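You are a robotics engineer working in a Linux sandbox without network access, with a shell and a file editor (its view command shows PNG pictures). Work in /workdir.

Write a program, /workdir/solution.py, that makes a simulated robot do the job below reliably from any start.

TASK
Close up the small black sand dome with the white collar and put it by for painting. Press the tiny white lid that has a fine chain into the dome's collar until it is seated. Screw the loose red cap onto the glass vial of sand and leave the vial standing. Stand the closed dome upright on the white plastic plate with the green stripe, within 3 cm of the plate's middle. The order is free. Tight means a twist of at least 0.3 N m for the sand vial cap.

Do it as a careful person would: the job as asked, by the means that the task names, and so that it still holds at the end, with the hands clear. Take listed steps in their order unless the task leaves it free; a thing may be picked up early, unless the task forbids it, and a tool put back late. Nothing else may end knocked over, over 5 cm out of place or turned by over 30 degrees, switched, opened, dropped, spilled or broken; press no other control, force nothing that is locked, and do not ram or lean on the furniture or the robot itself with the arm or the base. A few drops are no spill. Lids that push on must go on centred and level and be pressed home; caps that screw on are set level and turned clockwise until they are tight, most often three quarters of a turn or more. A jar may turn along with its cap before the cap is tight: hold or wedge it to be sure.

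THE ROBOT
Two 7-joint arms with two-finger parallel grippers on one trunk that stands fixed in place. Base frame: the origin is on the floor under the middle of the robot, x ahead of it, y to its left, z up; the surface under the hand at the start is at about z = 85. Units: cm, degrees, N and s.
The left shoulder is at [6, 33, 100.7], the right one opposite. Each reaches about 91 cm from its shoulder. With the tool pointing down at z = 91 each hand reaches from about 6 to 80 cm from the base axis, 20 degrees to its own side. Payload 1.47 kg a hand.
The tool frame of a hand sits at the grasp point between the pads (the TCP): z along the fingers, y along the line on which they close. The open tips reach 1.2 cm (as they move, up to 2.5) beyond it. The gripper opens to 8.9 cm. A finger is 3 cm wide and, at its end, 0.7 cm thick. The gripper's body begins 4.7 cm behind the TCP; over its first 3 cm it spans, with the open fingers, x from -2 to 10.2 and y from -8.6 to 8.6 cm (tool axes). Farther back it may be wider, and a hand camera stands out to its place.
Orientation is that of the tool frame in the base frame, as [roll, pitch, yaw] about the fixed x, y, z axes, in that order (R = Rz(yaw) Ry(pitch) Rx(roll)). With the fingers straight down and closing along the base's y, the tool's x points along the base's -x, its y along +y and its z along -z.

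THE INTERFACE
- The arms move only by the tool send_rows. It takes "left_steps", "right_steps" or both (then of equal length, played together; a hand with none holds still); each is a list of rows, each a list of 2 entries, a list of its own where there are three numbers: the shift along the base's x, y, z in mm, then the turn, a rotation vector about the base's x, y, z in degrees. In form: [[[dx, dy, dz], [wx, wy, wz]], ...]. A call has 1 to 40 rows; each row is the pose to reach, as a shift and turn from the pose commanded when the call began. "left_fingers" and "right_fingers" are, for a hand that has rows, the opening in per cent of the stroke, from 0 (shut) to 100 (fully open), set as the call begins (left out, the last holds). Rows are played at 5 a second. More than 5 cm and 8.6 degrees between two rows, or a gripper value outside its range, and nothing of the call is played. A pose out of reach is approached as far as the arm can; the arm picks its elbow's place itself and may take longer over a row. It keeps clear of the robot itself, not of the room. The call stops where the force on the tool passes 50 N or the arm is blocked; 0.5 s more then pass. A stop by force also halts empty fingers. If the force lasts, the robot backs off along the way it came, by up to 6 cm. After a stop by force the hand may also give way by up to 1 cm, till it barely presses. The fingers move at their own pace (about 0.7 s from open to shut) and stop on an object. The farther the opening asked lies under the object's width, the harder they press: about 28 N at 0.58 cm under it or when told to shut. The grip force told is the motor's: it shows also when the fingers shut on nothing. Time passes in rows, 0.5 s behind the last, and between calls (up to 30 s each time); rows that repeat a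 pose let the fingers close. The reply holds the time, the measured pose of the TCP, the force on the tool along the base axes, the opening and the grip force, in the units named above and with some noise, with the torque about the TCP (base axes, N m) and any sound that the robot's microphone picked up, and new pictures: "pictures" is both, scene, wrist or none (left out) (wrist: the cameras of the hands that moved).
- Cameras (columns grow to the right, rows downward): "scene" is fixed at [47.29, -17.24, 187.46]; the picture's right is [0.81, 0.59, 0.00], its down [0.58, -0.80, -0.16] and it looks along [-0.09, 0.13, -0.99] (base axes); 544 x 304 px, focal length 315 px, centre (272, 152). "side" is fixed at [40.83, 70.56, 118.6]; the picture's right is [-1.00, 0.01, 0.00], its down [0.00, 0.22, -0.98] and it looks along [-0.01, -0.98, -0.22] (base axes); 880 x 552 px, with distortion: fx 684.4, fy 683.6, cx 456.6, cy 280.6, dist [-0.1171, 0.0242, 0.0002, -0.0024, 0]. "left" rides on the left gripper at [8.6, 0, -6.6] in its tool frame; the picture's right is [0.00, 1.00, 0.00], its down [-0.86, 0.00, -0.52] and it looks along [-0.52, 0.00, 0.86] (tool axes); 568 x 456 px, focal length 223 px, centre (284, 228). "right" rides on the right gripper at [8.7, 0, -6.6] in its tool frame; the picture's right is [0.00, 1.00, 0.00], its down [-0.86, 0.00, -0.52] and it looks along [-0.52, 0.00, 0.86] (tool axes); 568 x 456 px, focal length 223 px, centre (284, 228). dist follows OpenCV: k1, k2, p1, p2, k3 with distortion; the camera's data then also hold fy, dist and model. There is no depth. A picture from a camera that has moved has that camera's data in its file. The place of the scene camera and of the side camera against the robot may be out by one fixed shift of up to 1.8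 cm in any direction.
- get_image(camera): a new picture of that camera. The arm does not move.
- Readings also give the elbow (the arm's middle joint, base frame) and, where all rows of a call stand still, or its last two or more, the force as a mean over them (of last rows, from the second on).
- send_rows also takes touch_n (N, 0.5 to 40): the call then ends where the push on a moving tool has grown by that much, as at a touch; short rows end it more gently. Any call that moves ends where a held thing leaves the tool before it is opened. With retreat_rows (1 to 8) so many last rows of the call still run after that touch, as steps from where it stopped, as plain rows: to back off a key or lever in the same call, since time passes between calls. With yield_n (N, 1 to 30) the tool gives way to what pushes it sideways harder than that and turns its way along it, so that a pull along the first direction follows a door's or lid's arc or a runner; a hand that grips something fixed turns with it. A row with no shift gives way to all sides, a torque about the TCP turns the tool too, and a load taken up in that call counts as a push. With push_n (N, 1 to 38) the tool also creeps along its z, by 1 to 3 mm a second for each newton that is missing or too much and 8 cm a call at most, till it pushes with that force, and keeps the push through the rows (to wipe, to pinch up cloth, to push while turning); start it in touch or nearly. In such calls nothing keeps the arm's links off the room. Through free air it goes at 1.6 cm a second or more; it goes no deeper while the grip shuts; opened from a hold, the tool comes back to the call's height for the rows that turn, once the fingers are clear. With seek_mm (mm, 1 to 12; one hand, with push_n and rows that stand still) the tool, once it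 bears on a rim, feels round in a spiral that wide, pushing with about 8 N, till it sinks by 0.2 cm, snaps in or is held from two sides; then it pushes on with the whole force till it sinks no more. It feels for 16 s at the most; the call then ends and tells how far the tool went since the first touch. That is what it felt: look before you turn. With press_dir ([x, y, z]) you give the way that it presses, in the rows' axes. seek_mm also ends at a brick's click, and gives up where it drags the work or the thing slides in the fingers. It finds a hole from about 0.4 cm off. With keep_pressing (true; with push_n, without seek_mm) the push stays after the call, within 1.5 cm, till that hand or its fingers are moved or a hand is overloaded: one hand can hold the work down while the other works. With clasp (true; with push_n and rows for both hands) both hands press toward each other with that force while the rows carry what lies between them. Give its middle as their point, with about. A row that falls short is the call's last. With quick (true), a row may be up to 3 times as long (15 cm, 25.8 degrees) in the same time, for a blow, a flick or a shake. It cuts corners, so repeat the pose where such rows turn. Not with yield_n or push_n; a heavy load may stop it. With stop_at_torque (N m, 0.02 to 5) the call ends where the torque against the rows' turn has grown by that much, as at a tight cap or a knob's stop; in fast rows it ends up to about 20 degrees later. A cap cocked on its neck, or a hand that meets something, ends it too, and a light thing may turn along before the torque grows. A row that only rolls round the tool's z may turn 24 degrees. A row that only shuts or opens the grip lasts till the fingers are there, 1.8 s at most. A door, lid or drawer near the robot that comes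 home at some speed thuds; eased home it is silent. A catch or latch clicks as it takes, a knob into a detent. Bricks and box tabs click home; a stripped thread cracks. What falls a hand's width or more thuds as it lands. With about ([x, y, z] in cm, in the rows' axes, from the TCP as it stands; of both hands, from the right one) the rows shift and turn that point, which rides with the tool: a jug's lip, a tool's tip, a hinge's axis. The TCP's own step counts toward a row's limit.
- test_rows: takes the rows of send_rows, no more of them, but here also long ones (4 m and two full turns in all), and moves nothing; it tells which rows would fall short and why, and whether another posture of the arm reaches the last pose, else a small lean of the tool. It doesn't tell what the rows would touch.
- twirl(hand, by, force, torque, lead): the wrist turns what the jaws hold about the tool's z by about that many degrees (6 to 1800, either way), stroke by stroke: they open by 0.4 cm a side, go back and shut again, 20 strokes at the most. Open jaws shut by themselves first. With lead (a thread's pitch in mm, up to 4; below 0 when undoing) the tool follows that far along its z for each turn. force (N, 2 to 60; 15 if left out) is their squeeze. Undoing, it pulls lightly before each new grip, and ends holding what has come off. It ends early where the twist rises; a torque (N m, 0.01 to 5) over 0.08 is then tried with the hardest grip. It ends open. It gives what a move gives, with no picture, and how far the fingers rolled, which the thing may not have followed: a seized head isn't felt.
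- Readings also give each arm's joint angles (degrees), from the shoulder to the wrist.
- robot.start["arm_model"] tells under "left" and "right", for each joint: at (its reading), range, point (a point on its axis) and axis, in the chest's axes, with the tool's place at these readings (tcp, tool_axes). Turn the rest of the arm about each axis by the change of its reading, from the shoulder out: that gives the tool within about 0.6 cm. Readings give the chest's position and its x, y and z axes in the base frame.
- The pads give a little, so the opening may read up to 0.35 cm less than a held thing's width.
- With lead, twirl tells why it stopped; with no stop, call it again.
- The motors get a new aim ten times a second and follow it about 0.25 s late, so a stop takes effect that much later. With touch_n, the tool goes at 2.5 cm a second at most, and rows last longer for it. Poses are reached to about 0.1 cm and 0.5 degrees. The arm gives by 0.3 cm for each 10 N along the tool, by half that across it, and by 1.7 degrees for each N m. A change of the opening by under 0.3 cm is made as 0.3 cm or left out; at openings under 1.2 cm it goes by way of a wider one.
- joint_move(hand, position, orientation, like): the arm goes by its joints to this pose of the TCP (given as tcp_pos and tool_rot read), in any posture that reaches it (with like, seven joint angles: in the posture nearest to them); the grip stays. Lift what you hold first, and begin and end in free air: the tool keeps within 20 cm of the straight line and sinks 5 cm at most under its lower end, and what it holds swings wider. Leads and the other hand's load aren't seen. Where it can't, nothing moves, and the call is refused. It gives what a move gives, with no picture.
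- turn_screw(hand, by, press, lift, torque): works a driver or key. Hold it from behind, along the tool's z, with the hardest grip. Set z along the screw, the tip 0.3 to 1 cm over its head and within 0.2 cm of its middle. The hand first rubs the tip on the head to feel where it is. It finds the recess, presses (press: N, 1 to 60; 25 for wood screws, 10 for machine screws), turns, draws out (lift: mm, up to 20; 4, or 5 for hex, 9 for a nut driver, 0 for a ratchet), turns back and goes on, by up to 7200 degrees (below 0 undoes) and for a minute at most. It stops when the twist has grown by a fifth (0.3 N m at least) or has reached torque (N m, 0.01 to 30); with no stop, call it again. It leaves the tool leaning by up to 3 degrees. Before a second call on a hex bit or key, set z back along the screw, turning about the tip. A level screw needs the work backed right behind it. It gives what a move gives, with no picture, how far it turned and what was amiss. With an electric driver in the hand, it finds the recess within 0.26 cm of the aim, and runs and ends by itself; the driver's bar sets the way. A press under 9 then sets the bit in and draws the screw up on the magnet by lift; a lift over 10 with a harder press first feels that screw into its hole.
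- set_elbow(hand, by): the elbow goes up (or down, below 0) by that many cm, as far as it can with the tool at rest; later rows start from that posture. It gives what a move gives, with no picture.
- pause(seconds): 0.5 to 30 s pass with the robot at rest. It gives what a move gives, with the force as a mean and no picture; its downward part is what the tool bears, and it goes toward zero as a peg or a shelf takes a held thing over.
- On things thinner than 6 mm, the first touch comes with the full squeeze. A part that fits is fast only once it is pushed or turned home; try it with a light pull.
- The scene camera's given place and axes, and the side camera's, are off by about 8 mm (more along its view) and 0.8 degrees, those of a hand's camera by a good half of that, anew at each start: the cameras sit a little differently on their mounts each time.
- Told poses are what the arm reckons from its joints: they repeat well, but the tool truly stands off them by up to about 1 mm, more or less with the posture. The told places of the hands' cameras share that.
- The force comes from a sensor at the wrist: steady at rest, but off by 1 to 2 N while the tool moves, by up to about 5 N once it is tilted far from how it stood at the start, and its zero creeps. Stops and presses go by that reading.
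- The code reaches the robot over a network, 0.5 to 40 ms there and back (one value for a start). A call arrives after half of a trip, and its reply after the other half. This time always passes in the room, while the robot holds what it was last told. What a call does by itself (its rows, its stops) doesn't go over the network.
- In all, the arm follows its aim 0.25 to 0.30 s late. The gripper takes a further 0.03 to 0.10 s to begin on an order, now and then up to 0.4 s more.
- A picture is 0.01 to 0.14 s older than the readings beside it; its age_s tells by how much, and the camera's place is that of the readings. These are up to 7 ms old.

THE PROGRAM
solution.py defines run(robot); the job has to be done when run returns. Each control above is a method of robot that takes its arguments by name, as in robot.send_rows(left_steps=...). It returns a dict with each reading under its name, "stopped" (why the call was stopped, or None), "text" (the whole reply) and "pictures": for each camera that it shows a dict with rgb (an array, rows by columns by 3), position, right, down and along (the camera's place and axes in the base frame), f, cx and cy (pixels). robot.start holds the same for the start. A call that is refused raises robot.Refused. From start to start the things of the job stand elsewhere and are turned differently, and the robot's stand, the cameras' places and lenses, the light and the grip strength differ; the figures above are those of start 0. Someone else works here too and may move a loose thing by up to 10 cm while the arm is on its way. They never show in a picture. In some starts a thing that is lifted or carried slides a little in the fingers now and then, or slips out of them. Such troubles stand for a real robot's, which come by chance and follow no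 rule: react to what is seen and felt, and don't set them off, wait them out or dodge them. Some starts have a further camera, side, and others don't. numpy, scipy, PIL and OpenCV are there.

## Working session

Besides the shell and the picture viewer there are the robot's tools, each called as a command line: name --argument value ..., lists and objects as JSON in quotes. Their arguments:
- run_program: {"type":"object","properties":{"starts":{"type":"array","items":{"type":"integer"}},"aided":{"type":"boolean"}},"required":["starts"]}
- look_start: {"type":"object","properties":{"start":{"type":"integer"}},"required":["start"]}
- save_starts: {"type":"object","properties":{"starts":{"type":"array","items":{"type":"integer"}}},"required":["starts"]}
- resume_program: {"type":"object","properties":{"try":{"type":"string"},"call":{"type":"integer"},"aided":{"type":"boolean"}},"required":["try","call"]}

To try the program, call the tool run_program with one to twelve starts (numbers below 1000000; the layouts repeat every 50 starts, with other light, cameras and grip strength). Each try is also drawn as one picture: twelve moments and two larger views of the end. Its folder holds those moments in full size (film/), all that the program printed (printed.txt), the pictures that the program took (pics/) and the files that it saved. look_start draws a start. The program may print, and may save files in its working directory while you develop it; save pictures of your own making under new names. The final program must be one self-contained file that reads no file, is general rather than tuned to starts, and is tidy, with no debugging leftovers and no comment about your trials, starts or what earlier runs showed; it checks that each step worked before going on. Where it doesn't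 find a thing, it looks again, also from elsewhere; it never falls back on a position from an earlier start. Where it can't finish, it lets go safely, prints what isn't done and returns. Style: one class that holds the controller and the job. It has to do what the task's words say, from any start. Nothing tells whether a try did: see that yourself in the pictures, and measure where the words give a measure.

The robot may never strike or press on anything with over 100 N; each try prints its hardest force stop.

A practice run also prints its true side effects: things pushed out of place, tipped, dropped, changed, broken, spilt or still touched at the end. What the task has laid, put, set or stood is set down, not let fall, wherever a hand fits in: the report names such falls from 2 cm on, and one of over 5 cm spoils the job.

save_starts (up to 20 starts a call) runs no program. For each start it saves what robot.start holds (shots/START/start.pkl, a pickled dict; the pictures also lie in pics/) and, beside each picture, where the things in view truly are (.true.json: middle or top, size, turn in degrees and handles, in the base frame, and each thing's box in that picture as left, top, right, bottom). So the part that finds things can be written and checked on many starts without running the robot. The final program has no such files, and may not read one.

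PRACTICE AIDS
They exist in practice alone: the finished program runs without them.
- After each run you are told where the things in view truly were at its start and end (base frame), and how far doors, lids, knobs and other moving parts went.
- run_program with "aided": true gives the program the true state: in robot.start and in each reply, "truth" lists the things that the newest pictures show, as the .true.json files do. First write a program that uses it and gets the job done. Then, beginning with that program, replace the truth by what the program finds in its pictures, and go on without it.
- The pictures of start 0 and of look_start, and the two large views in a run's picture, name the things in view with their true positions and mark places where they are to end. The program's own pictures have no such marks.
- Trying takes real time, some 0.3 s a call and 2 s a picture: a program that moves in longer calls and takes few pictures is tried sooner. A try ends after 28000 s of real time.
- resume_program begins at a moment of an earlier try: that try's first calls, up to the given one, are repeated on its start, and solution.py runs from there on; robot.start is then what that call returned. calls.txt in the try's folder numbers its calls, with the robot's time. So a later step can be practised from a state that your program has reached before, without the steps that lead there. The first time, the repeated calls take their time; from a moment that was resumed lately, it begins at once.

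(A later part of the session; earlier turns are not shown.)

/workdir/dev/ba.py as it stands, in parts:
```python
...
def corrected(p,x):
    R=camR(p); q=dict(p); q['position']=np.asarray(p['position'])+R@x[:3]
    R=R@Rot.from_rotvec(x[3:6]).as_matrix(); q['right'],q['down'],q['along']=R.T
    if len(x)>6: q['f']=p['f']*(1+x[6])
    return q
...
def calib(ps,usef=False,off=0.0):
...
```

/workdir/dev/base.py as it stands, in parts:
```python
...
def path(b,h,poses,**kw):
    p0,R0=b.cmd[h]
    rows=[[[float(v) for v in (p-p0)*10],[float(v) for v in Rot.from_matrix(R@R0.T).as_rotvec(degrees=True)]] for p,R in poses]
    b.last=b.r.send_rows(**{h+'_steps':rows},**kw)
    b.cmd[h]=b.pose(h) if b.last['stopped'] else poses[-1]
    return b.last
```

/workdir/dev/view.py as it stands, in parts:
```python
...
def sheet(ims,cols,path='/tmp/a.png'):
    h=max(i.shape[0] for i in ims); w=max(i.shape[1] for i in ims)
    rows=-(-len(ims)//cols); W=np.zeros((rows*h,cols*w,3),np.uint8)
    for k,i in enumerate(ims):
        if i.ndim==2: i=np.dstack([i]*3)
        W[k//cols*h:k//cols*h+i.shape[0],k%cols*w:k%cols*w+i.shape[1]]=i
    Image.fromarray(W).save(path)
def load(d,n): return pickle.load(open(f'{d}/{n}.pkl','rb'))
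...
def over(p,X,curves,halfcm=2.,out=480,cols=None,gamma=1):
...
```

View /tmp/a.png

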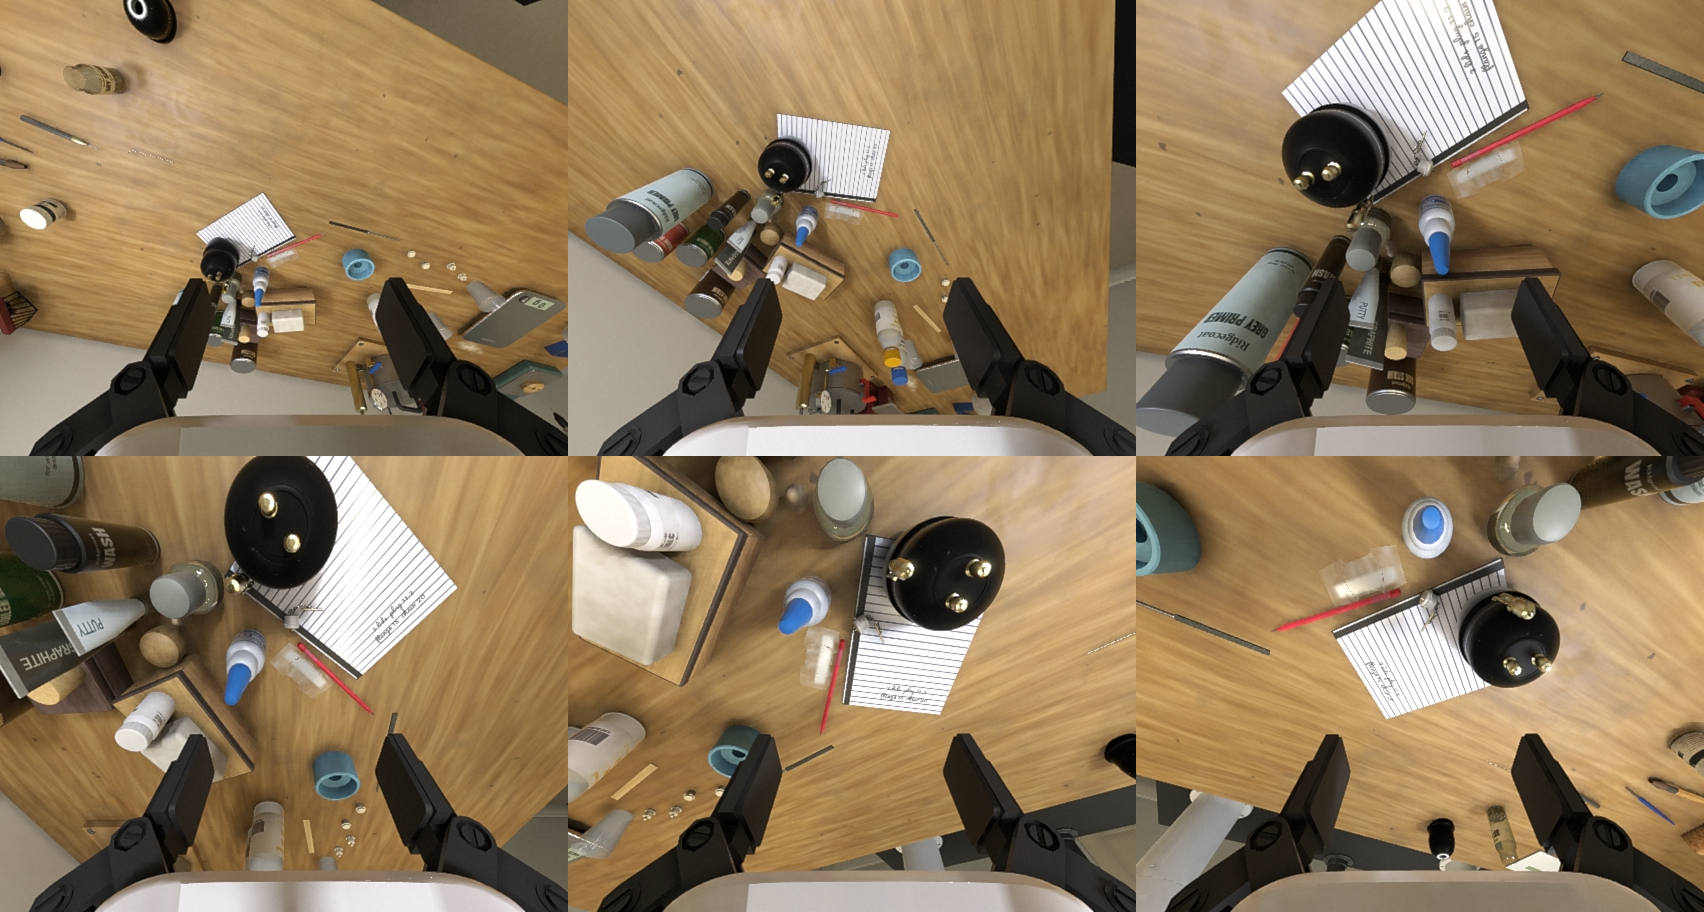

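```bash
cd /workdir; ls; ls dev; ls runs | tail -30; cat dev/lib.py; cat dev/view.py
```

```text
dev
lst.py
pics
runs
shots
solution.py
start0
ba.py
base.py
e1.py
e10.py
e11.py
e12.py
e13.py
e14.py
e15.py
e16.py
e17.py
e18.py
e19.py
e2.py
e20.py
e3.py
e4.py
e5.py
e6.py
e7.py
e8.py
e9.py
geo.py
lib.py
view.py
x11.npy
003_start11
004_start0
005_start11
006_start11
007_start11
008_start11
009_start11
010_start11
011_start11
012_start11
013_start11
014_start11
015_start11
016_start11
017_start11
018_start11
019_start11
020_start11
021_start11
022_start11
023_start11
024_start11
025_start11
026_start11
import numpy as np, pickle, json
from scipy.spatial.transform import Rotation as Rot
Z=np.array([0,0,1.])
def unit(v):
    v=np.asarray(v,float); return v/np.linalg.norm(v)
def att(a):
    yaw,lean,roll=(list(a)+[0,0])[:3]
    return Rot.from_euler('ZYX',[yaw,-lean,roll],degrees=True).as_matrix()@np.diag([-1.,1,-1])
def head(yaw): return -np.array([np.cos(np.radians(yaw)),np.sin(np.radians(yaw)),0])
def tipz(gap): return np.sqrt(5.5**2-((gap-1.8)/2)**2)-3
def tr(r,*names):
    for t in r.get('truth') or []:
        if any(n in t['name'] for n in names): print('    ',t['name'],t['centre'],*[t[k] for k in ('yaw','tilt') if k in t])
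def get(r,n):
    for t in r.get('truth') or []:
        if n==t['name']: return t
class B:
    def __init__(s,robot,yaws=None):
        s.r=robot; s.last=robot.start; s.n=0; s.cmd={}
        for h in ('left','right'):
            q7=s.last[h+'_joint angles'][6]; y=(q7+150)*(1 if h=='left' else -1)
            s.cmd[h]=(None,np.array([y,0,0.])); s.sync(h)
    def pose(s,h):
        return np.array(s.last[h+'_tcp_pos'],float), Rot.from_euler('xyz',s.last[h+'_tool_rot'],degrees=True).as_matrix()
    def sync(s,h):
        p,R=s.pose(h); a=Rot.from_matrix(R@np.diag([-1.,1,-1])).as_euler('ZYX',degrees=True)*[1,-1,1]
        a[0]+=360*np.round((s.cmd[h][1][0]-a[0])/360); s.cmd[h]=(p,a)
    def move(s,h,p=None,a=None,gap=None,step=4.,ang=8.,hold=1,**kw):
        p0,a0=s.cmd[h]; p=p0 if p is None else np.asarray(p,float)
        a=a0 if a is None else np.array((list(np.atleast_1d(a))+[0,0])[:3],float)
        n=int(max(1,np.ceil(np.linalg.norm(p-p0)/step),np.ceil(np.linalg.norm(a-a0)/ang)))
        way=[(p0+(p-p0)*k/n,a0+(a-a0)*k/n) for k in range(1,n+1)]+[(p,a)]*hold
        if gap is not None: kw[h+'_fingers']=float(np.clip(gap/8.89*100,0,100))
        m=int(min(40,160/max(1e-6,np.linalg.norm(a-a0)/n)))
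        for i in range(0,len(way),m):
            q0,b0=s.cmd[h]; part=way[i:i+m]
            rows=[[((q-q0)*10).tolist(),Rot.from_matrix(att(b)@att(b0).T).as_rotvec(degrees=True).tolist()] for q,b in part]
            s.last=L=s.r.send_rows(**{h+'_steps':rows},**kw); s.cmd[h]=part[-1]
            if L['stopped']: break
        P,R=s.pose(h); err=np.linalg.norm(P-p); ea=np.degrees(Rot.from_matrix(R@att(a).T).magnitude())
        if L['stopped'] or kw.get('push_n') or ((err>.25 or ea>1.5) and np.linalg.norm(L[h+'_contact_force'])<4):
            s.sync(h)
            if not kw.get('push_n') and 'as was asked' not in (L['stopped'] or ''): print('SHORT',h,p.round(1),a,P,round(ea,1),L['stopped'])
        if L.get('heard'): print('heard',L['heard'])
        return L
    def shot(s,cam,name=None):
        r=s.r.get_image(camera=cam); p=r['pictures'][cam]
        pickle.dump((p,r.get('truth'),{k:v for k,v in s.last.items() if k not in('pictures',)}),open(f'{name or s.n}.pkl','wb')); s.n+=1
        return r
    def say(s,h,j=False):
        r=s.last; print('  ',h,r[h+'_tcp_pos'],r[h+'_tool_rot'],'F',r[h+'_contact_force'],'T',r[h+'_ft_torque'],'gap',r[h+'_finger_gap'],r[h+'_finger_force'],(r[h+'_joint angles'],r[h+'_elbow']) if j else '',(r['stopped'] or '')[:70])
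import sys,pickle,numpy as np,cv2
from PIL import Image
def proj(p,X):
    d=np.asarray(X,float)-p['position']; z=d@p['along']
    return np.stack([p['cx']+p['f']*(d@p['right'])/z,p['cy']+p['f']*(d@p['down'])/z],-1)
def crop(p,X,half=40,out=480):
    u,v=proj(p,X); k=out/(2*half)
    M=np.array([[k,0,out/2-k*u],[0,k,out/2-k*v]])
    return cv2.warpAffine(p['rgb'],M,(out,out),flags=cv2.INTER_CUBIC)
def sheet(ims,cols,path='/tmp/a.png'):
    h=max(i.shape[0] for i in ims); w=max(i.shape[1] for i in ims)
    rows=-(-len(ims)//cols); W=np.zeros((rows*h,cols*w,3),np.uint8)
    for k,i in enumerate(ims):
        if i.ndim==2: i=np.dstack([i]*3)
        W[k//cols*h:k//cols*h+i.shape[0],k%cols*w:k%cols*w+i.shape[1]]=i
    Image.fromarray(W).save(path)
def load(d,n): return pickle.load(open(f'{d}/{n}.pkl','rb'))
def circ(c,a,r,n=48):
    a=np.asarray(a,float);a=a/np.linalg.norm(a);e=np.cross(a,[1,0.1,0.2]);e/=np.linalg.norm(e);f=np.cross(a,e)
    t=np.linspace(0,2*np.pi,n)[:,None]; return np.asarray(c)+r*(np.cos(t)*e+np.sin(t)*f)
def over(p,X,curves,halfcm=2.,out=480,cols=None,gamma=1):
    z=(np.asarray(X)-p['position'])@p['along']; half=halfcm*p['f']/z
    u,v=proj(p,X); k=out/(2*half)
    M=np.array([[k,0,out/2-k*(u-.5)],[0,k,out/2-k*(v-.5)]])
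    im=cv2.warpAffine(p['rgb'],M,(out,out),flags=cv2.INTER_CUBIC)
    if gamma!=1: im=(255*(im/255.)**gamma).astype(np.uint8)
    for n,c in enumerate(curves):
        q=(proj(p,np.atleast_2d(c))-[u,v])*k+out/2
        col=[(255,0,0),(0,255,0),(0,128,255),(255,255,0),(255,0,255),(0,255,255)][n%6]
        if len(q)==1: cv2.circle(im,tuple(q[0].round().astype(int)),2,col,-1)
        else:
            for w in q: cv2.circle(im,tuple((w*16).round().astype(int)),14,col,-1,cv2.LINE_AA,4)
    return im
def ortho(p,x0,x1,y0,y1,z,k=20,grid=5):
    X,Y=np.meshgrid(np.arange(x1,x0,-1/k),np.arange(y1,y0,-1/k),indexing='ij')
    uv=(proj(p,np.stack([X,Y,np.full_like(X,z)],-1))-.5).astype(np.float32)
    im=cv2.remap(p['rgb'],uv[...,0],uv[...,1],cv2.INTER_CUBIC)
    if grid:
        for a in np.arange(np.ceil(x0/grid)*grid,x1,grid):
            for b in np.arange(np.ceil(y0/grid)*grid,y1,grid):
                q=(int((y1-b)*k),int((x1-a)*k)); cv2.circle(im,q,2,(255,0,0),-1)
                if a%10==0 and b%10==0: cv2.putText(im,f'{a:.0f},{b:.0f}',q,0,.4,(0,0,255),1)
    return im
from scipy.spatial.transform import Rotation as Rot
def tipz(gap): return 1.2+np.sqrt(5.5**2-((gap-1.8)/2)**2)-4.2
def pose(L,h='left'): return np.array(L[h+'_tcp_pos']),Rot.from_euler('xyz',L[h+'_tool_rot'],degrees=True).as_matrix()
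def pads(L,h='left'):
    T,R=pose(L,h);g=L[h+'_finger_gap'];t=tipz(g)-.15
    return [np.array([[u,s*(g/2),t] for u in np.linspace(-1.5,1.5,16)]+[[u,s*g/2,t-w] for u in(-1.5,1.5) for w in np.linspace(0,3,16)])@R.T+T for s in(-1,1)]
```

```bash
cd /workdir; cat dev/ba.py; cat dev/geo.py; cat dev/e20.py; cat lst.py
```

```text
import numpy as np, cv2, itertools
from scipy.spatial.transform import Rotation as Rot
from scipy.optimize import least_squares
def camR(p): 
    M=np.column_stack([p['right'],p['down'],p['along']]).astype(float)
    U,_,V=np.linalg.svd(M); return U@V
def corrected(p,x):
    R=camR(p); q=dict(p); q['position']=np.asarray(p['position'])+R@x[:3]
    R=R@Rot.from_rotvec(x[3:6]).as_matrix(); q['right'],q['down'],q['along']=R.T
    if len(x)>6: q['f']=p['f']*(1+x[6])
    return q
def rays(p,uv):
    uv=np.atleast_2d(uv); d=np.column_stack([(uv[:,0]-p['cx'])/p['f'],(uv[:,1]-p['cy'])/p['f'],np.ones(len(uv))])@camR(p).T
    return d/np.linalg.norm(d,axis=1)[:,None]
def feats(p):
    g=cv2.cvtColor(p['rgb'],cv2.COLOR_RGB2GRAY); g=cv2.resize(g,None,fx=2,fy=2,interpolation=cv2.INTER_CUBIC)
    k,d=cv2.SIFT_create(4000,contrastThreshold=0.01,enable_precise_upscale=True).detectAndCompute(g,None)
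    uv=(np.array([a.pt for a in k])+.5)/2-.5
    return uv,d
def calib(ps,usef=False,off=0.0):
    F=[feats(p) for p in ps]; M=[]
    for i,j in itertools.combinations(range(len(ps)),2):
        m=cv2.BFMatcher().knnMatch(F[i][1],F[j][1],k=2)
        m=[a for a,b in m if a.distance<.75*b.distance]
        a=F[i][0][[x.queryIdx for x in m]]; b=F[j][0][[x.trainIdx for x in m]]
        k=np.linalg.norm(a-b,axis=1)>3
        if k.sum()>5 and np.linalg.norm(np.subtract(ps[i]['position'],ps[j]['position']))>1: M.append((i,j,a[k]+off,b[k]+off))
    def res(x,full=False):
        out=[]
        for i,j,a,b in M:
            p,q=corrected(ps[i],x),corrected(ps[j],x)
            r,s=rays(p,a),rays(q,b); t=q['position']-p['position']
            n1=np.cross(t,r); n2=np.cross(t,s)
            out.append(p['f']*np.einsum('ij,ij->i',n1,s)/np.sqrt((n1**2).sum(1)+(n2**2).sum(1)))
        return np.concatenate(out)
    x=np.zeros(7 if usef else 6)
    for sc in (3,1,.3):
        r=least_squares(res,x,loss='cauchy',f_scale=sc,x_scale=np.r_[1,1,1,.03,.03,.03,.03][:len(x)]); x=r.x
    e=res(x); print('n',len(e),'inl',(abs(e)<1).sum(),'med',np.median(abs(e[abs(e)<1])),'x',x[:3].round(3),np.degrees(x[3:6]).round(3),x[6:])
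    return x
def tri(ps,uvs):
    A=np.zeros((3,3));b=np.zeros(3)
    for p,uv in zip(ps,uvs):
        d=rays(p,uv)[0];Q=np.eye(3)-np.outer(d,d);A+=Q;b+=Q@p['position']
    return np.linalg.solve(A,b)
import numpy as np
from scipy.spatial.transform import Rotation as Rot
def box(x0,x1,y0,y1,z0,z1,s=.25):
    g=[np.linspace(a,b,max(2,int(np.ceil(abs(b-a)/s))+1)) for a,b in((x0,x1),(y0,y1),(z0,z1))]
    P=np.stack(np.meshgrid(*g,indexing='ij'),-1); m=np.ones(P.shape[:3],bool); m[1:-1,1:-1,1:-1]=False
    return P[m]
def tipz(gap): return 1.2+np.sqrt(5.5**2-((gap-1.8)/2)**2)-4.2
def hand(gap):
    g=gap/2;t=tipz(gap)
    f=[box(-1.5,1.5,g,g+.7,t-3.8,t),box(-.8,.8,g+.7,g+1.35,t-4.5,t-1.0),box(-1.4,1.4,g+.3,g+1.8,t-6.5,t-3.8,.4)]
    for k in np.linspace(0,1,12): f.append(box(-.6,.6,g+1.5+3.6*k,g+1.6+3.6*k,t-4.7-1.9*k,t-5.7-1.9*k,.4))
    f=np.vstack(f); f=np.vstack([f,f*[1,-1,1]])
    return np.vstack([f,box(-2.3,2.3,-5.1,5.1,-8,-4.6,.5),box(-3.7,3.7,-5,5,-17,-8,.7),box(-5.6,-3.3,-1.7,1.7,-12,-8.3,.5),box(7.4,11,-1.3,1.3,-10,-6.4,.5)])
def rev(P,c,prof):
    h=P[:,2]-85;r=np.hypot(P[:,0]-c[0],P[:,1]-c[1]);pr=np.array(prof)
    hs=np.linspace(pr[0,0],pr[-1,0],60);rs=np.interp(hs,pr[:,0],pr[:,1])
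    return np.min(np.hypot(np.maximum(r[:,None]-rs,0),h[:,None]-hs),1)
def clear(P):
    return [rev(P,(72.2,18.7),[(0,1.5),(3.1,1.5),(4,.95),(5.3,.9),(5.4,.75),(8.7,.38)]).min(),
      rev(P,(69.3,10.4),[(0,3),(3,3),(5,2.8),(6.5,2.2),(7.4,.6),(8.5,.6)]).min()]
def floor(P):
    n=np.array([np.cos(np.radians(52)),np.sin(np.radians(52))])
    on=((P[:,:2]-[64.7,13.5])@n)<5.3
    return (P[:,2]-np.where(on,85.4,85)).min()
def run(robot):
    b=B(robot); g='left'
    b.move('right',[30,-42,115],-30)
    F=np.array([68.6,16.5,86.1])
    b.move(g,[50,16,112],20,gap=8.9); r=b.shot(g)
    b.move(g,[62,16,110],60); r=b.shot(g)
    for t in r['truth']:
        if t['centre'][0]>60 and 'size' in t: print(t['name'],t['centre'],t['size'],end=';')
    for y,d in ((20,4),(90,4),(150,4),(210,6)):
        b.move(g,np.r_[F[:2],97]-head(y)*d,y); b.shot(g)
    Y=87
    T=F+head(Y)*.9
    b.move(g,np.r_[T[:2],97],Y,gap=2.3); b.shot(g)
    b.move(g,np.r_[T[:2],91],step=2,touch_n=3); b.shot(g); b.say(g)
    b.move(g,np.r_[T[:2],87.5],step=.15,touch_n=2); b.shot(g); b.say(g)
    b.move(g,b.cmd[g][0]+Z*.12); b.move(g,gap=1.1,hold=4); b.say(g); tr(b.shot(g),'chain')
    z=b.cmd[g][0][2]
    b.move(g,np.r_[T[:2],z+2.5],step=.5); b.say(g); tr(b.shot(g),'chain')
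    S=np.array([47,6,85.])
    b.move(g,[60,16,z+2.5],step=1.5);b.move(g,S+Z*5,120,step=1.5); b.say(g); tr(b.shot(g),'chain')
    b.move(g,S+Z*2.3,step=.15,touch_n=2); b.say(g); tr(b.shot(g),'chain')
    b.move(g,gap=2.3,hold=3); tr(b.shot(g),'chain')
    b.move(g,S+Z*6,step=1); b.move(g,gap=8.9,hold=3); tr(b.shot(g),'chain')
    b.move(g,S+Z*6,60); tr(b.shot(g),'chain')
    b.move(g,S+Z*6,180); tr(b.shot(g),'chain')
import json,glob,sys,pickle
for s in sorted(int(p.split('/')[1]) for p in glob.glob('shots/*')):
    th={}
    for f in glob.glob(f'shots/{s}/pics/*.true.json'):
        for t in json.load(open(f))['things']:
            th.setdefault(t['name'],t).setdefault('cams',[])
            if 'box' in t: th[t['name']]['cams'].append(f.split('_')[-1].split('.')[0][:2])
    st=pickle.load(open(f'shots/{s}/start.pkl','rb'))
    print(s,'side' in st['pictures'],end=' ')
    for n,t in th.items():
        if any(k in n for k in sys.argv[1:]) or len(sys.argv)==1:
            print('|',n,*[v for k,v in t.items() if k not in('name','box')],end=' ')
    print()
```

View /workdir/start0/pics/000_scene.png

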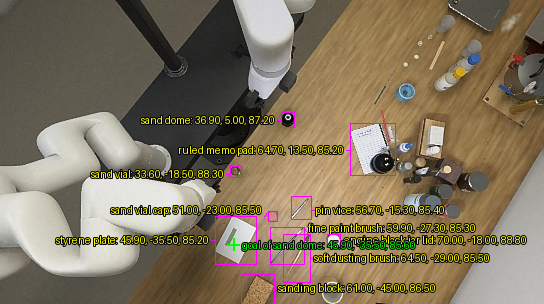

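```bash
cd /workdir; cat runs/026_start11/printed.txt | head -20; ls runs/026_start11; cat > /tmp/v.py <<'E'
import sys; sys.path.insert(0,'dev')
from view import *
ims=[load('runs/026_start11',n)[0]['rgb'] for n in range(6)]
sheet(ims,3)
E
python /tmp/v.py
```

```text
glue cap [72.2, 18.7, 92.0] [1.6, 1.6, 3.4];steam dome [69.4, 10.6, 89.4] [7.0, 6.5, 8.1];talc pot cap [78.8, 21.6, 93.6] [2.0, 2.0, 0.8];cement brush cap [75.6, 13.7, 88.3] [2.4, 2.4, 5.4];weathering wash bottle cap [79.3, 11.1, 93.0] [1.9, 1.8, 1.2];chained dome lid [68.6, 16.3, 86.0] [1.4, 1.4, 1.7];glue bottle [72.2, 18.7, 89.1] [3.0, 3.0, 8.2];ruled memo pad [64.7, 13.5, 85.2] [10.5, 14.8, 0.4];talc pot [78.8, 21.6, 91.8] [2.2, 2.3, 3.8];red marking pen [63.7, 22.6, 85.3] [11.8, 0.6, 0.5];mould rubber block [77.4, 26.2, 91.1] [6.0, 4.0, 2.4];   left [68.57, 15.61, 90.97] [-179.9, 0.1, -93.0] F [0.0, 0.0, 0.6] T [0.0, -0.01, -0.01] gap 2.27 0.1  
   left [68.56, 15.54, 88.77] [-179.9, 0.1, -93.0] F [-0.1, 0.2, 1.1] T [-0.05, -0.03, -0.02] gap 2.27 0.1  stopped in row 18 (left hand): the force on the tool changed by as muc
   left [68.56, 15.63, 88.87] [-179.9, 0.1, -93.0] F [0.2, 0.2, 0.8] T [-0.04, 0.01, -0.01] gap 1.12 1.2  
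     chained dome lid [68.6, 16.3, 86.0] 20.0 76
     lid chain toggle [66.9, 15.4, 85.6]
   left [68.56, 15.68, 91.35] [-179.9, 0.1, -93.0] F [-0.1, 0.0, 0.3] T [0.01, -0.02, -0.01] gap 1.08 0.1  
     chained dome lid [68.6, 16.3, 86.1] 20.0 75
     lid chain toggle [66.9, 15.4, 85.6]
   left [47.04, 6.05, 89.95] [179.9, -0.1, -59.8] F [0.0, 0.4, 0.5] T [-0.05, 0.0, -0.02] gap 1.08 0.0  
     lid chain toggle [66.9, 15.4, 85.6]
     chained dome lid [68.6, 16.3, 86.1] 20.0 75
   left [47.02, 6.05, 87.49] [179.9, 0.0, -59.9] F [0.2, 0.2, 0.8] T [-0.03, 0.03, -0.01] gap 1.08 0.1  stopped in row 20 (left hand): the force on the tool changed by as muc
     lid chain toggle [66.9, 15.4, 85.6]
     chained dome lid [68.6, 16.3, 86.1] 20.0 75
     lid chain toggle [66.9, 15.4, 85.6]
     chained dome lid [68.6, 16.3, 86.1] 20.0 75
     lid chain toggle [66.9, 15.4, 85.6]
     chained dome lid [68.6, 16.3, 86.1] 20.0 75
     lid chain toggle [66.9, 15.4, 85.6]
     chained dome lid [68.6, 16.3, 86.1] 20.0 75
0.pkl
1.pkl
10.pkl
11.pkl
12.pkl
13.pkl
14.pkl
15.pkl
16.pkl
2.pkl
3.pkl
4.pkl
5.pkl
6.pkl
7.pkl
8.pkl
9.pkl
calls.txt
film
film.png
pics
printed.txt
solution.py
```

View /tmp/a.png

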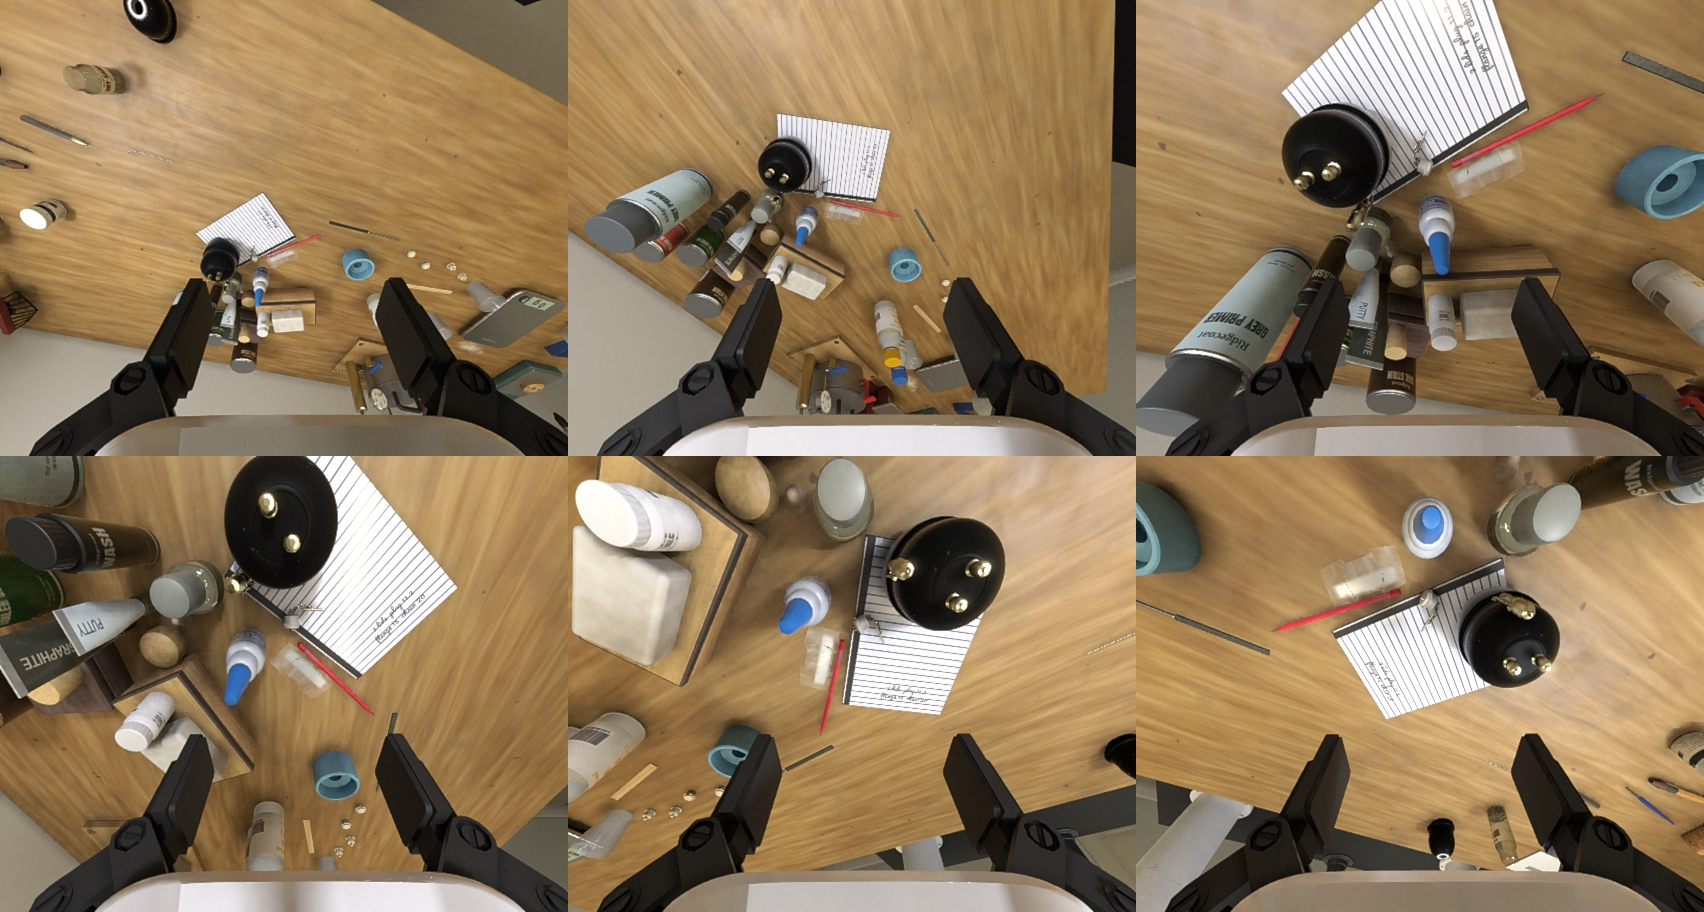

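```bash
cd /workdir; python lst.py "chain" "vial cap" | cut -c1-260; python - <<'E'
import pickle
st=pickle.load(open('/workdir/shots/3/start.pkl','rb'))
print(st.keys()); print(st['text'][:1500]); print({k:(v if k!='rgb' else v.shape) for k,v in st['pictures']['left'].items()})
print(st['arm_model']['left'])
E
```

```text
0 True | sand vial cap [51.0, -23.0, 85.5] [2.9, 2.9, 1.1] -90.0 0 [85.0, 86.1] ['si', 'sc', 'ri', 'le'] 
1 True | sand vial cap [56.0, -13.0, 85.5] [2.9, 2.9, 1.1] -90.0 0 [85.0, 86.1] ['si', 'sc', 'ri', 'le'] 
2 True | sand vial cap [51.0, -23.0, 85.5] [2.9, 2.9, 1.1] -90.0 0 [85.0, 86.1] ['si', 'sc', 'ri', 'le'] | chained dome lid [68.6, 16.3, 86.0] [1.4, 1.4, 1.7] 19.0 76 [84.9, 87.2] ['ri'] 
3 True | sand vial cap [56.0, -13.0, 85.5] [2.9, 2.9, 1.1] -90.0 0 [85.0, 86.1] ['si', 'sc', 'ri', 'le'] 
4 True | sand vial cap [56.0, -18.0, 85.5] [2.9, 2.9, 1.1] -90.0 0 [85.0, 86.1] ['si', 'sc', 'ri', 'le'] 
5 True | sand vial cap [56.0, -23.0, 85.5] [2.9, 2.9, 1.1] -90.0 0 [85.0, 86.1] ['si', 'sc', 'ri', 'le'] 
6 True | sand vial cap [51.0, -13.0, 85.5] [2.9, 2.9, 1.1] -90.0 0 [85.0, 86.1] ['si', 'sc', 'ri', 'le'] | lid chain toggle [66.9, 25.5, 85.6] turns [0.19, 0.98, 0.06] [66.9, 25.3, 85.6] -9.2 [0.0, 110.0] ['si'] 
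7 True | sand vial cap [56.0, -18.0, 85.5] [2.9, 2.9, 1.1] -90.0 0 [85.0, 86.1] ['si', 'sc', 'ri', 'le'] 
8 True | sand vial cap [51.0, -23.0, 85.5] [2.9, 2.9, 1.1] -90.0 0 [85.0, 86.1] ['si', 'sc', 'ri', 'le'] 
9 True | sand vial cap [51.0, -23.0, 85.5] [2.9, 2.9, 1.1] -90.0 0 [85.0, 86.1] ['si', 'sc', 'ri', 'le'] | chained dome lid [68.6, 16.3, 86.0] [1.4, 1.4, 1.7] 19.0 76 [84.9, 87.2] ['ri', 'le'] 
10 True | sand vial cap [56.0, -23.0, 85.5] [2.9, 2.9, 1.1] -90.0 0 [85.0, 86.1] ['si', 'sc', 'ri', 'le'] 
11 True | sand vial cap [51.0, -23.0, 85.5] [2.9, 2.9, 1.1] -90.0 0 [85.0, 86.1] ['si', 'sc', 'ri', 'le'] | lid chain toggle [66.9, 15.4, 85.6] turns [0.19, 0.98, 0.06] [66.9, 15.3, 85.6] -9.2 [0.0, 110.0] ['si'] | chained dome lid [68.6, 16.3, 86.0] [1.4, 1.4
12 True | sand vial cap [51.0, -13.0, 85.5] [2.9, 2.9, 1.1] -90.0 0 [85.0, 86.1] ['si', 'sc', 'ri', 'le'] | chained dome lid [68.6, 26.3, 86.0] [1.4, 1.4, 1.7] 19.0 76 [84.9, 87.2] ['ri', 'le'] 
13 True | chained dome lid [68.6, 21.3, 86.0] [1.4, 1.4, 1.7] 19.0 76 [84.9, 87.2] ['si', 'le'] | sand vial cap [51.0, -18.0, 85.5] [2.9, 2.9, 1.1] -90.0 0 [85.0, 86.1] ['si', 'sc', 'ri', 'le'] 
14 True | sand vial cap [46.0, -23.0, 85.5] [2.9, 2.9, 1.1] -90.0 0 [85.0, 86.1] ['si', 'sc', 'ri', 'le'] | lid chain toggle [61.9, 15.4, 85.6] turns [0.19, 0.98, 0.06] [61.9, 15.3, 85.6] -9.2 [0.0, 110.0] ['si'] | chained dome lid [63.6, 16.3, 86.0] [1.4, 1.4
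15 True | sand vial cap [56.0, -18.0, 85.5] [2.9, 2.9, 1.1] -90.0 0 [85.0, 86.1] ['si', 'sc', 'ri', 'le'] | lid chain toggle [71.9, 20.4, 85.6] turns [0.19, 0.98, 0.06] [71.9, 20.3, 85.6] -9.2 [0.0, 110.0] ['si'] | chained dome lid [73.6, 21.3, 86.0] [1.4, 1.4
16 True | sand vial cap [51.0, -23.0, 85.5] [2.9, 2.9, 1.1] -90.0 0 [85.0, 86.1] ['si', 'ri', 'le'] | lid chain toggle [66.9, 15.4, 85.6] turns [0.19, 0.98, 0.06] [66.9, 15.3, 85.6] -9.2 [0.0, 110.0] ['si'] | chained dome lid [68.6, 16.3, 86.0] [1.4, 1.4, 1.7]
17 True | sand vial cap [56.0, -23.0, 85.5] [2.9, 2.9, 1.1] -90.0 0 [85.0, 86.1] ['si', 'sc', 'ri', 'le'] | lid chain toggle [71.9, 15.5, 85.6] turns [0.19, 0.98, 0.06] [71.9, 15.3, 85.6] -9.2 [0.0, 110.0] ['si'] | chained dome lid [73.6, 16.3, 86.0] [1.4, 1.4
18 True | sand vial cap [56.0, -23.0, 85.5] [2.9, 2.9, 1.1] -90.0 0 [85.0, 86.1] ['si', 'sc', 'ri', 'le'] 
19 True | sand vial cap [51.0, -18.0, 85.5] [2.9, 2.9, 1.1] -90.0 0 [85.0, 86.1] ['si', 'sc', 'ri', 'le'] 
20 True | sand vial cap [51.0, -23.0, 85.5] [2.9, 2.9, 1.1] -90.0 0 [85.0, 86.1] ['si', 'sc', 'ri', 'le'] 
21 True | sand vial cap [51.0, -13.0, 85.5] [2.9, 2.9, 1.1] -90.0 0 [85.0, 86.1] ['si', 'sc', 'ri', 'le'] 
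22 True | sand vial cap [51.0, -23.0, 85.5] [2.9, 2.9, 1.1] -90.0 0 [85.0, 86.1] ['si', 'sc', 'ri', 'le'] 
23 True | sand vial cap [51.0, -18.0, 85.5] [2.9, 2.9, 1.1] -90.0 0 [85.0, 86.1] ['si', 'sc', 'ri', 'le'] | chained dome lid [68.6, 21.3, 86.0] [1.4, 1.4, 1.7] 19.0 76 [84.9, 87.2] ['ri', 'le'] 
24 True | sand vial cap [51.0, -13.0, 85.5] [2.9, 2.9, 1.1] -90.0 0 [85.0, 86.1] ['si', 'sc', 'ri', 'le'] 
25 True | sand vial cap [51.0, -23.0, 85.5] [2.9, 2.9, 1.1] -90.0 0 [85.0, 86.1] ['si', 'sc', 'ri', 'le'] | chained dome lid [68.6, 16.3, 86.0] [1.4, 1.4, 1.7] 19.0 76 [84.9, 87.2] ['sc', 'le'] 
26 True | sand vial cap [46.0, -18.0, 85.5] [2.9, 2.9, 1.1] -90.0 0 [85.0, 86.1] ['si', 'sc', 'ri', 'le'] | lid chain toggle [61.9, 20.4, 85.6] turns [0.19, 0.98, 0.06] [61.9, 20.3, 85.6] -9.2 [0.0, 110.0] ['si'] 
27 True | sand vial cap [56.0, -23.0, 85.5] [2.9, 2.9, 1.1] -90.0 0 [85.0, 86.1] ['si', 'sc', 'ri', 'le'] 
28 True | sand vial cap [51.0, -13.0, 85.5] [2.9, 2.9, 1.1] -90.0 0 [85.0, 86.1] ['si', 'sc', 'ri', 'le'] 
29 True | sand vial cap [56.0, -13.0, 85.5] [2.9, 2.9, 1.1] -90.0 0 [85.0, 86.1] ['si', 'sc', 'ri', 'le'] 
dict_keys(['stopped', 'text', 'clock', 'left_tcp_pos', 'left_tool_rot', 'left_contact_force', 'left_ft_torque', 'left_finger_gap', 'left_finger_force', 'left_joint angles', 'left_elbow', 'right_tcp_pos', 'right_tool_rot', 'right_contact_force', 'right_ft_torque', 'right_finger_gap', 'right_finger_force', 'right_joint angles', 'right_elbow', 'chest position', 'chest axes', 'pictures', 'arm_model'])
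clock: 0.0
left_tcp_pos: [35.61, 16.26, 111.28]
left_tool_rot: [-180.0, 0.0, -180.0]
left_contact_force: [0.0, 0.0, 0.0]
left_ft_torque: [0.0, 0.0, 0.0]
left_finger_gap: 8.89
left_finger_force: 0.1
left_joint angles: [68.1, -30.5, -27.5, 117.4, -13.5, 90.2, -136.1]
left_elbow: [4.2, 44.01, 128.29]
right_tcp_pos: [37.37, -11.66, 118.46]
right_tool_rot: [179.9, 0.0, 180.0]
right_contact_force: [0.0, 0.0, 0.0]
right_ft_torque: [0.0, 0.0, 0.0]
right_finger_gap: 8.89
right_finger_force: 0.1
right_joint angles: [55.7, -15.6, -16.9, 96.2, -4.5, 98.7, -141.3]
right_elbow: [5.6, -36.4, 130.29]
chest position: [0.01, 0.01, 100.7]
chest axes: [[1.0, 0.0, 0.0], [0.0, 1.0, 0.0], [0.0, 0.0, 1.0]]
{'position': array([ 26.94,  16.36, 117.91]), 'right': array([1.8e-03, 1.0e+00, 4.0e-04]), 'down': array([ 0.8556, -0.0018,  0.5176]), 'along': array([ 5.176e-01, -6.000e-04, -8.556e-01]), 'f': 222.7, 'cx': 284.0, 'cy': 228.0, 'age_s': 0.038, 'rgb': (456, 568, 3)}
{'at': [68.05, -30.48, -27.46, 117.4, -13.52, 90.16, -136.14], 'range': [[-175.0, 175.0], [-116.0, 118.0], [-175.0, 175.0], [-3.0, 181.0], [-175.0, 175.0], [-95.0, 178.0], [-175.0, 175.0]], 'point': [[6.0, 33.0, 0.0], [6.0, 33.0, 0.0], [0.44, 46.79, 25.25], [4.19, 43.97, 27.61], [30.11, 21.55, 35.25], [30.11, 21.55, 35.25], [35.59, 16.27, 25.56]], 'axis': [[0.0, 0.0, -1.0], [0.9275, 0.3738, 0.0], [0.1896, -0.4705, -0.8618], [0.6745, 0.7002, -0.2339], [-0.7207, 0.6932, -0.0031], [0.6932, 0.7207, -0.0001], [-0.0001, 0.0003, 1.0]], 'slides': [False, False, False, False, False, False, False], 'tcp': [35.6, 16.27, 10.58], 'tool_axes': [[-1.0, 0.0005, -0.0001], [0.0005, 1.0, -0.0003], [0.0001, -0.0003, -1.0]]}
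```

```bash
cd /workdir; cat > /tmp/v.py <<'E'
import sys; sys.path.insert(0,'dev')
from view import *
from ba import *
ps=[load('runs/026_start11',n)[0] for n in range(8)]
x=calib(ps[:7],off=.5); print(np.load('dev/x11.npy'))
ps=[corrected(p,x) for p in ps]
ims=[over(p,[68.2,16.1,86],[],3,400) for p in ps]
sheet(ims,4)
E
python /tmp/v.py
```

```text
n 3307 inl 1178 med 0.16932837050530802 x [-0.509 -0.395 -0.447] [-0.114 -0.224  0.173] []
[-0.51520886 -0.33617787 -0.62821895 -0.00370124 -0.00443204  0.00511803]
```

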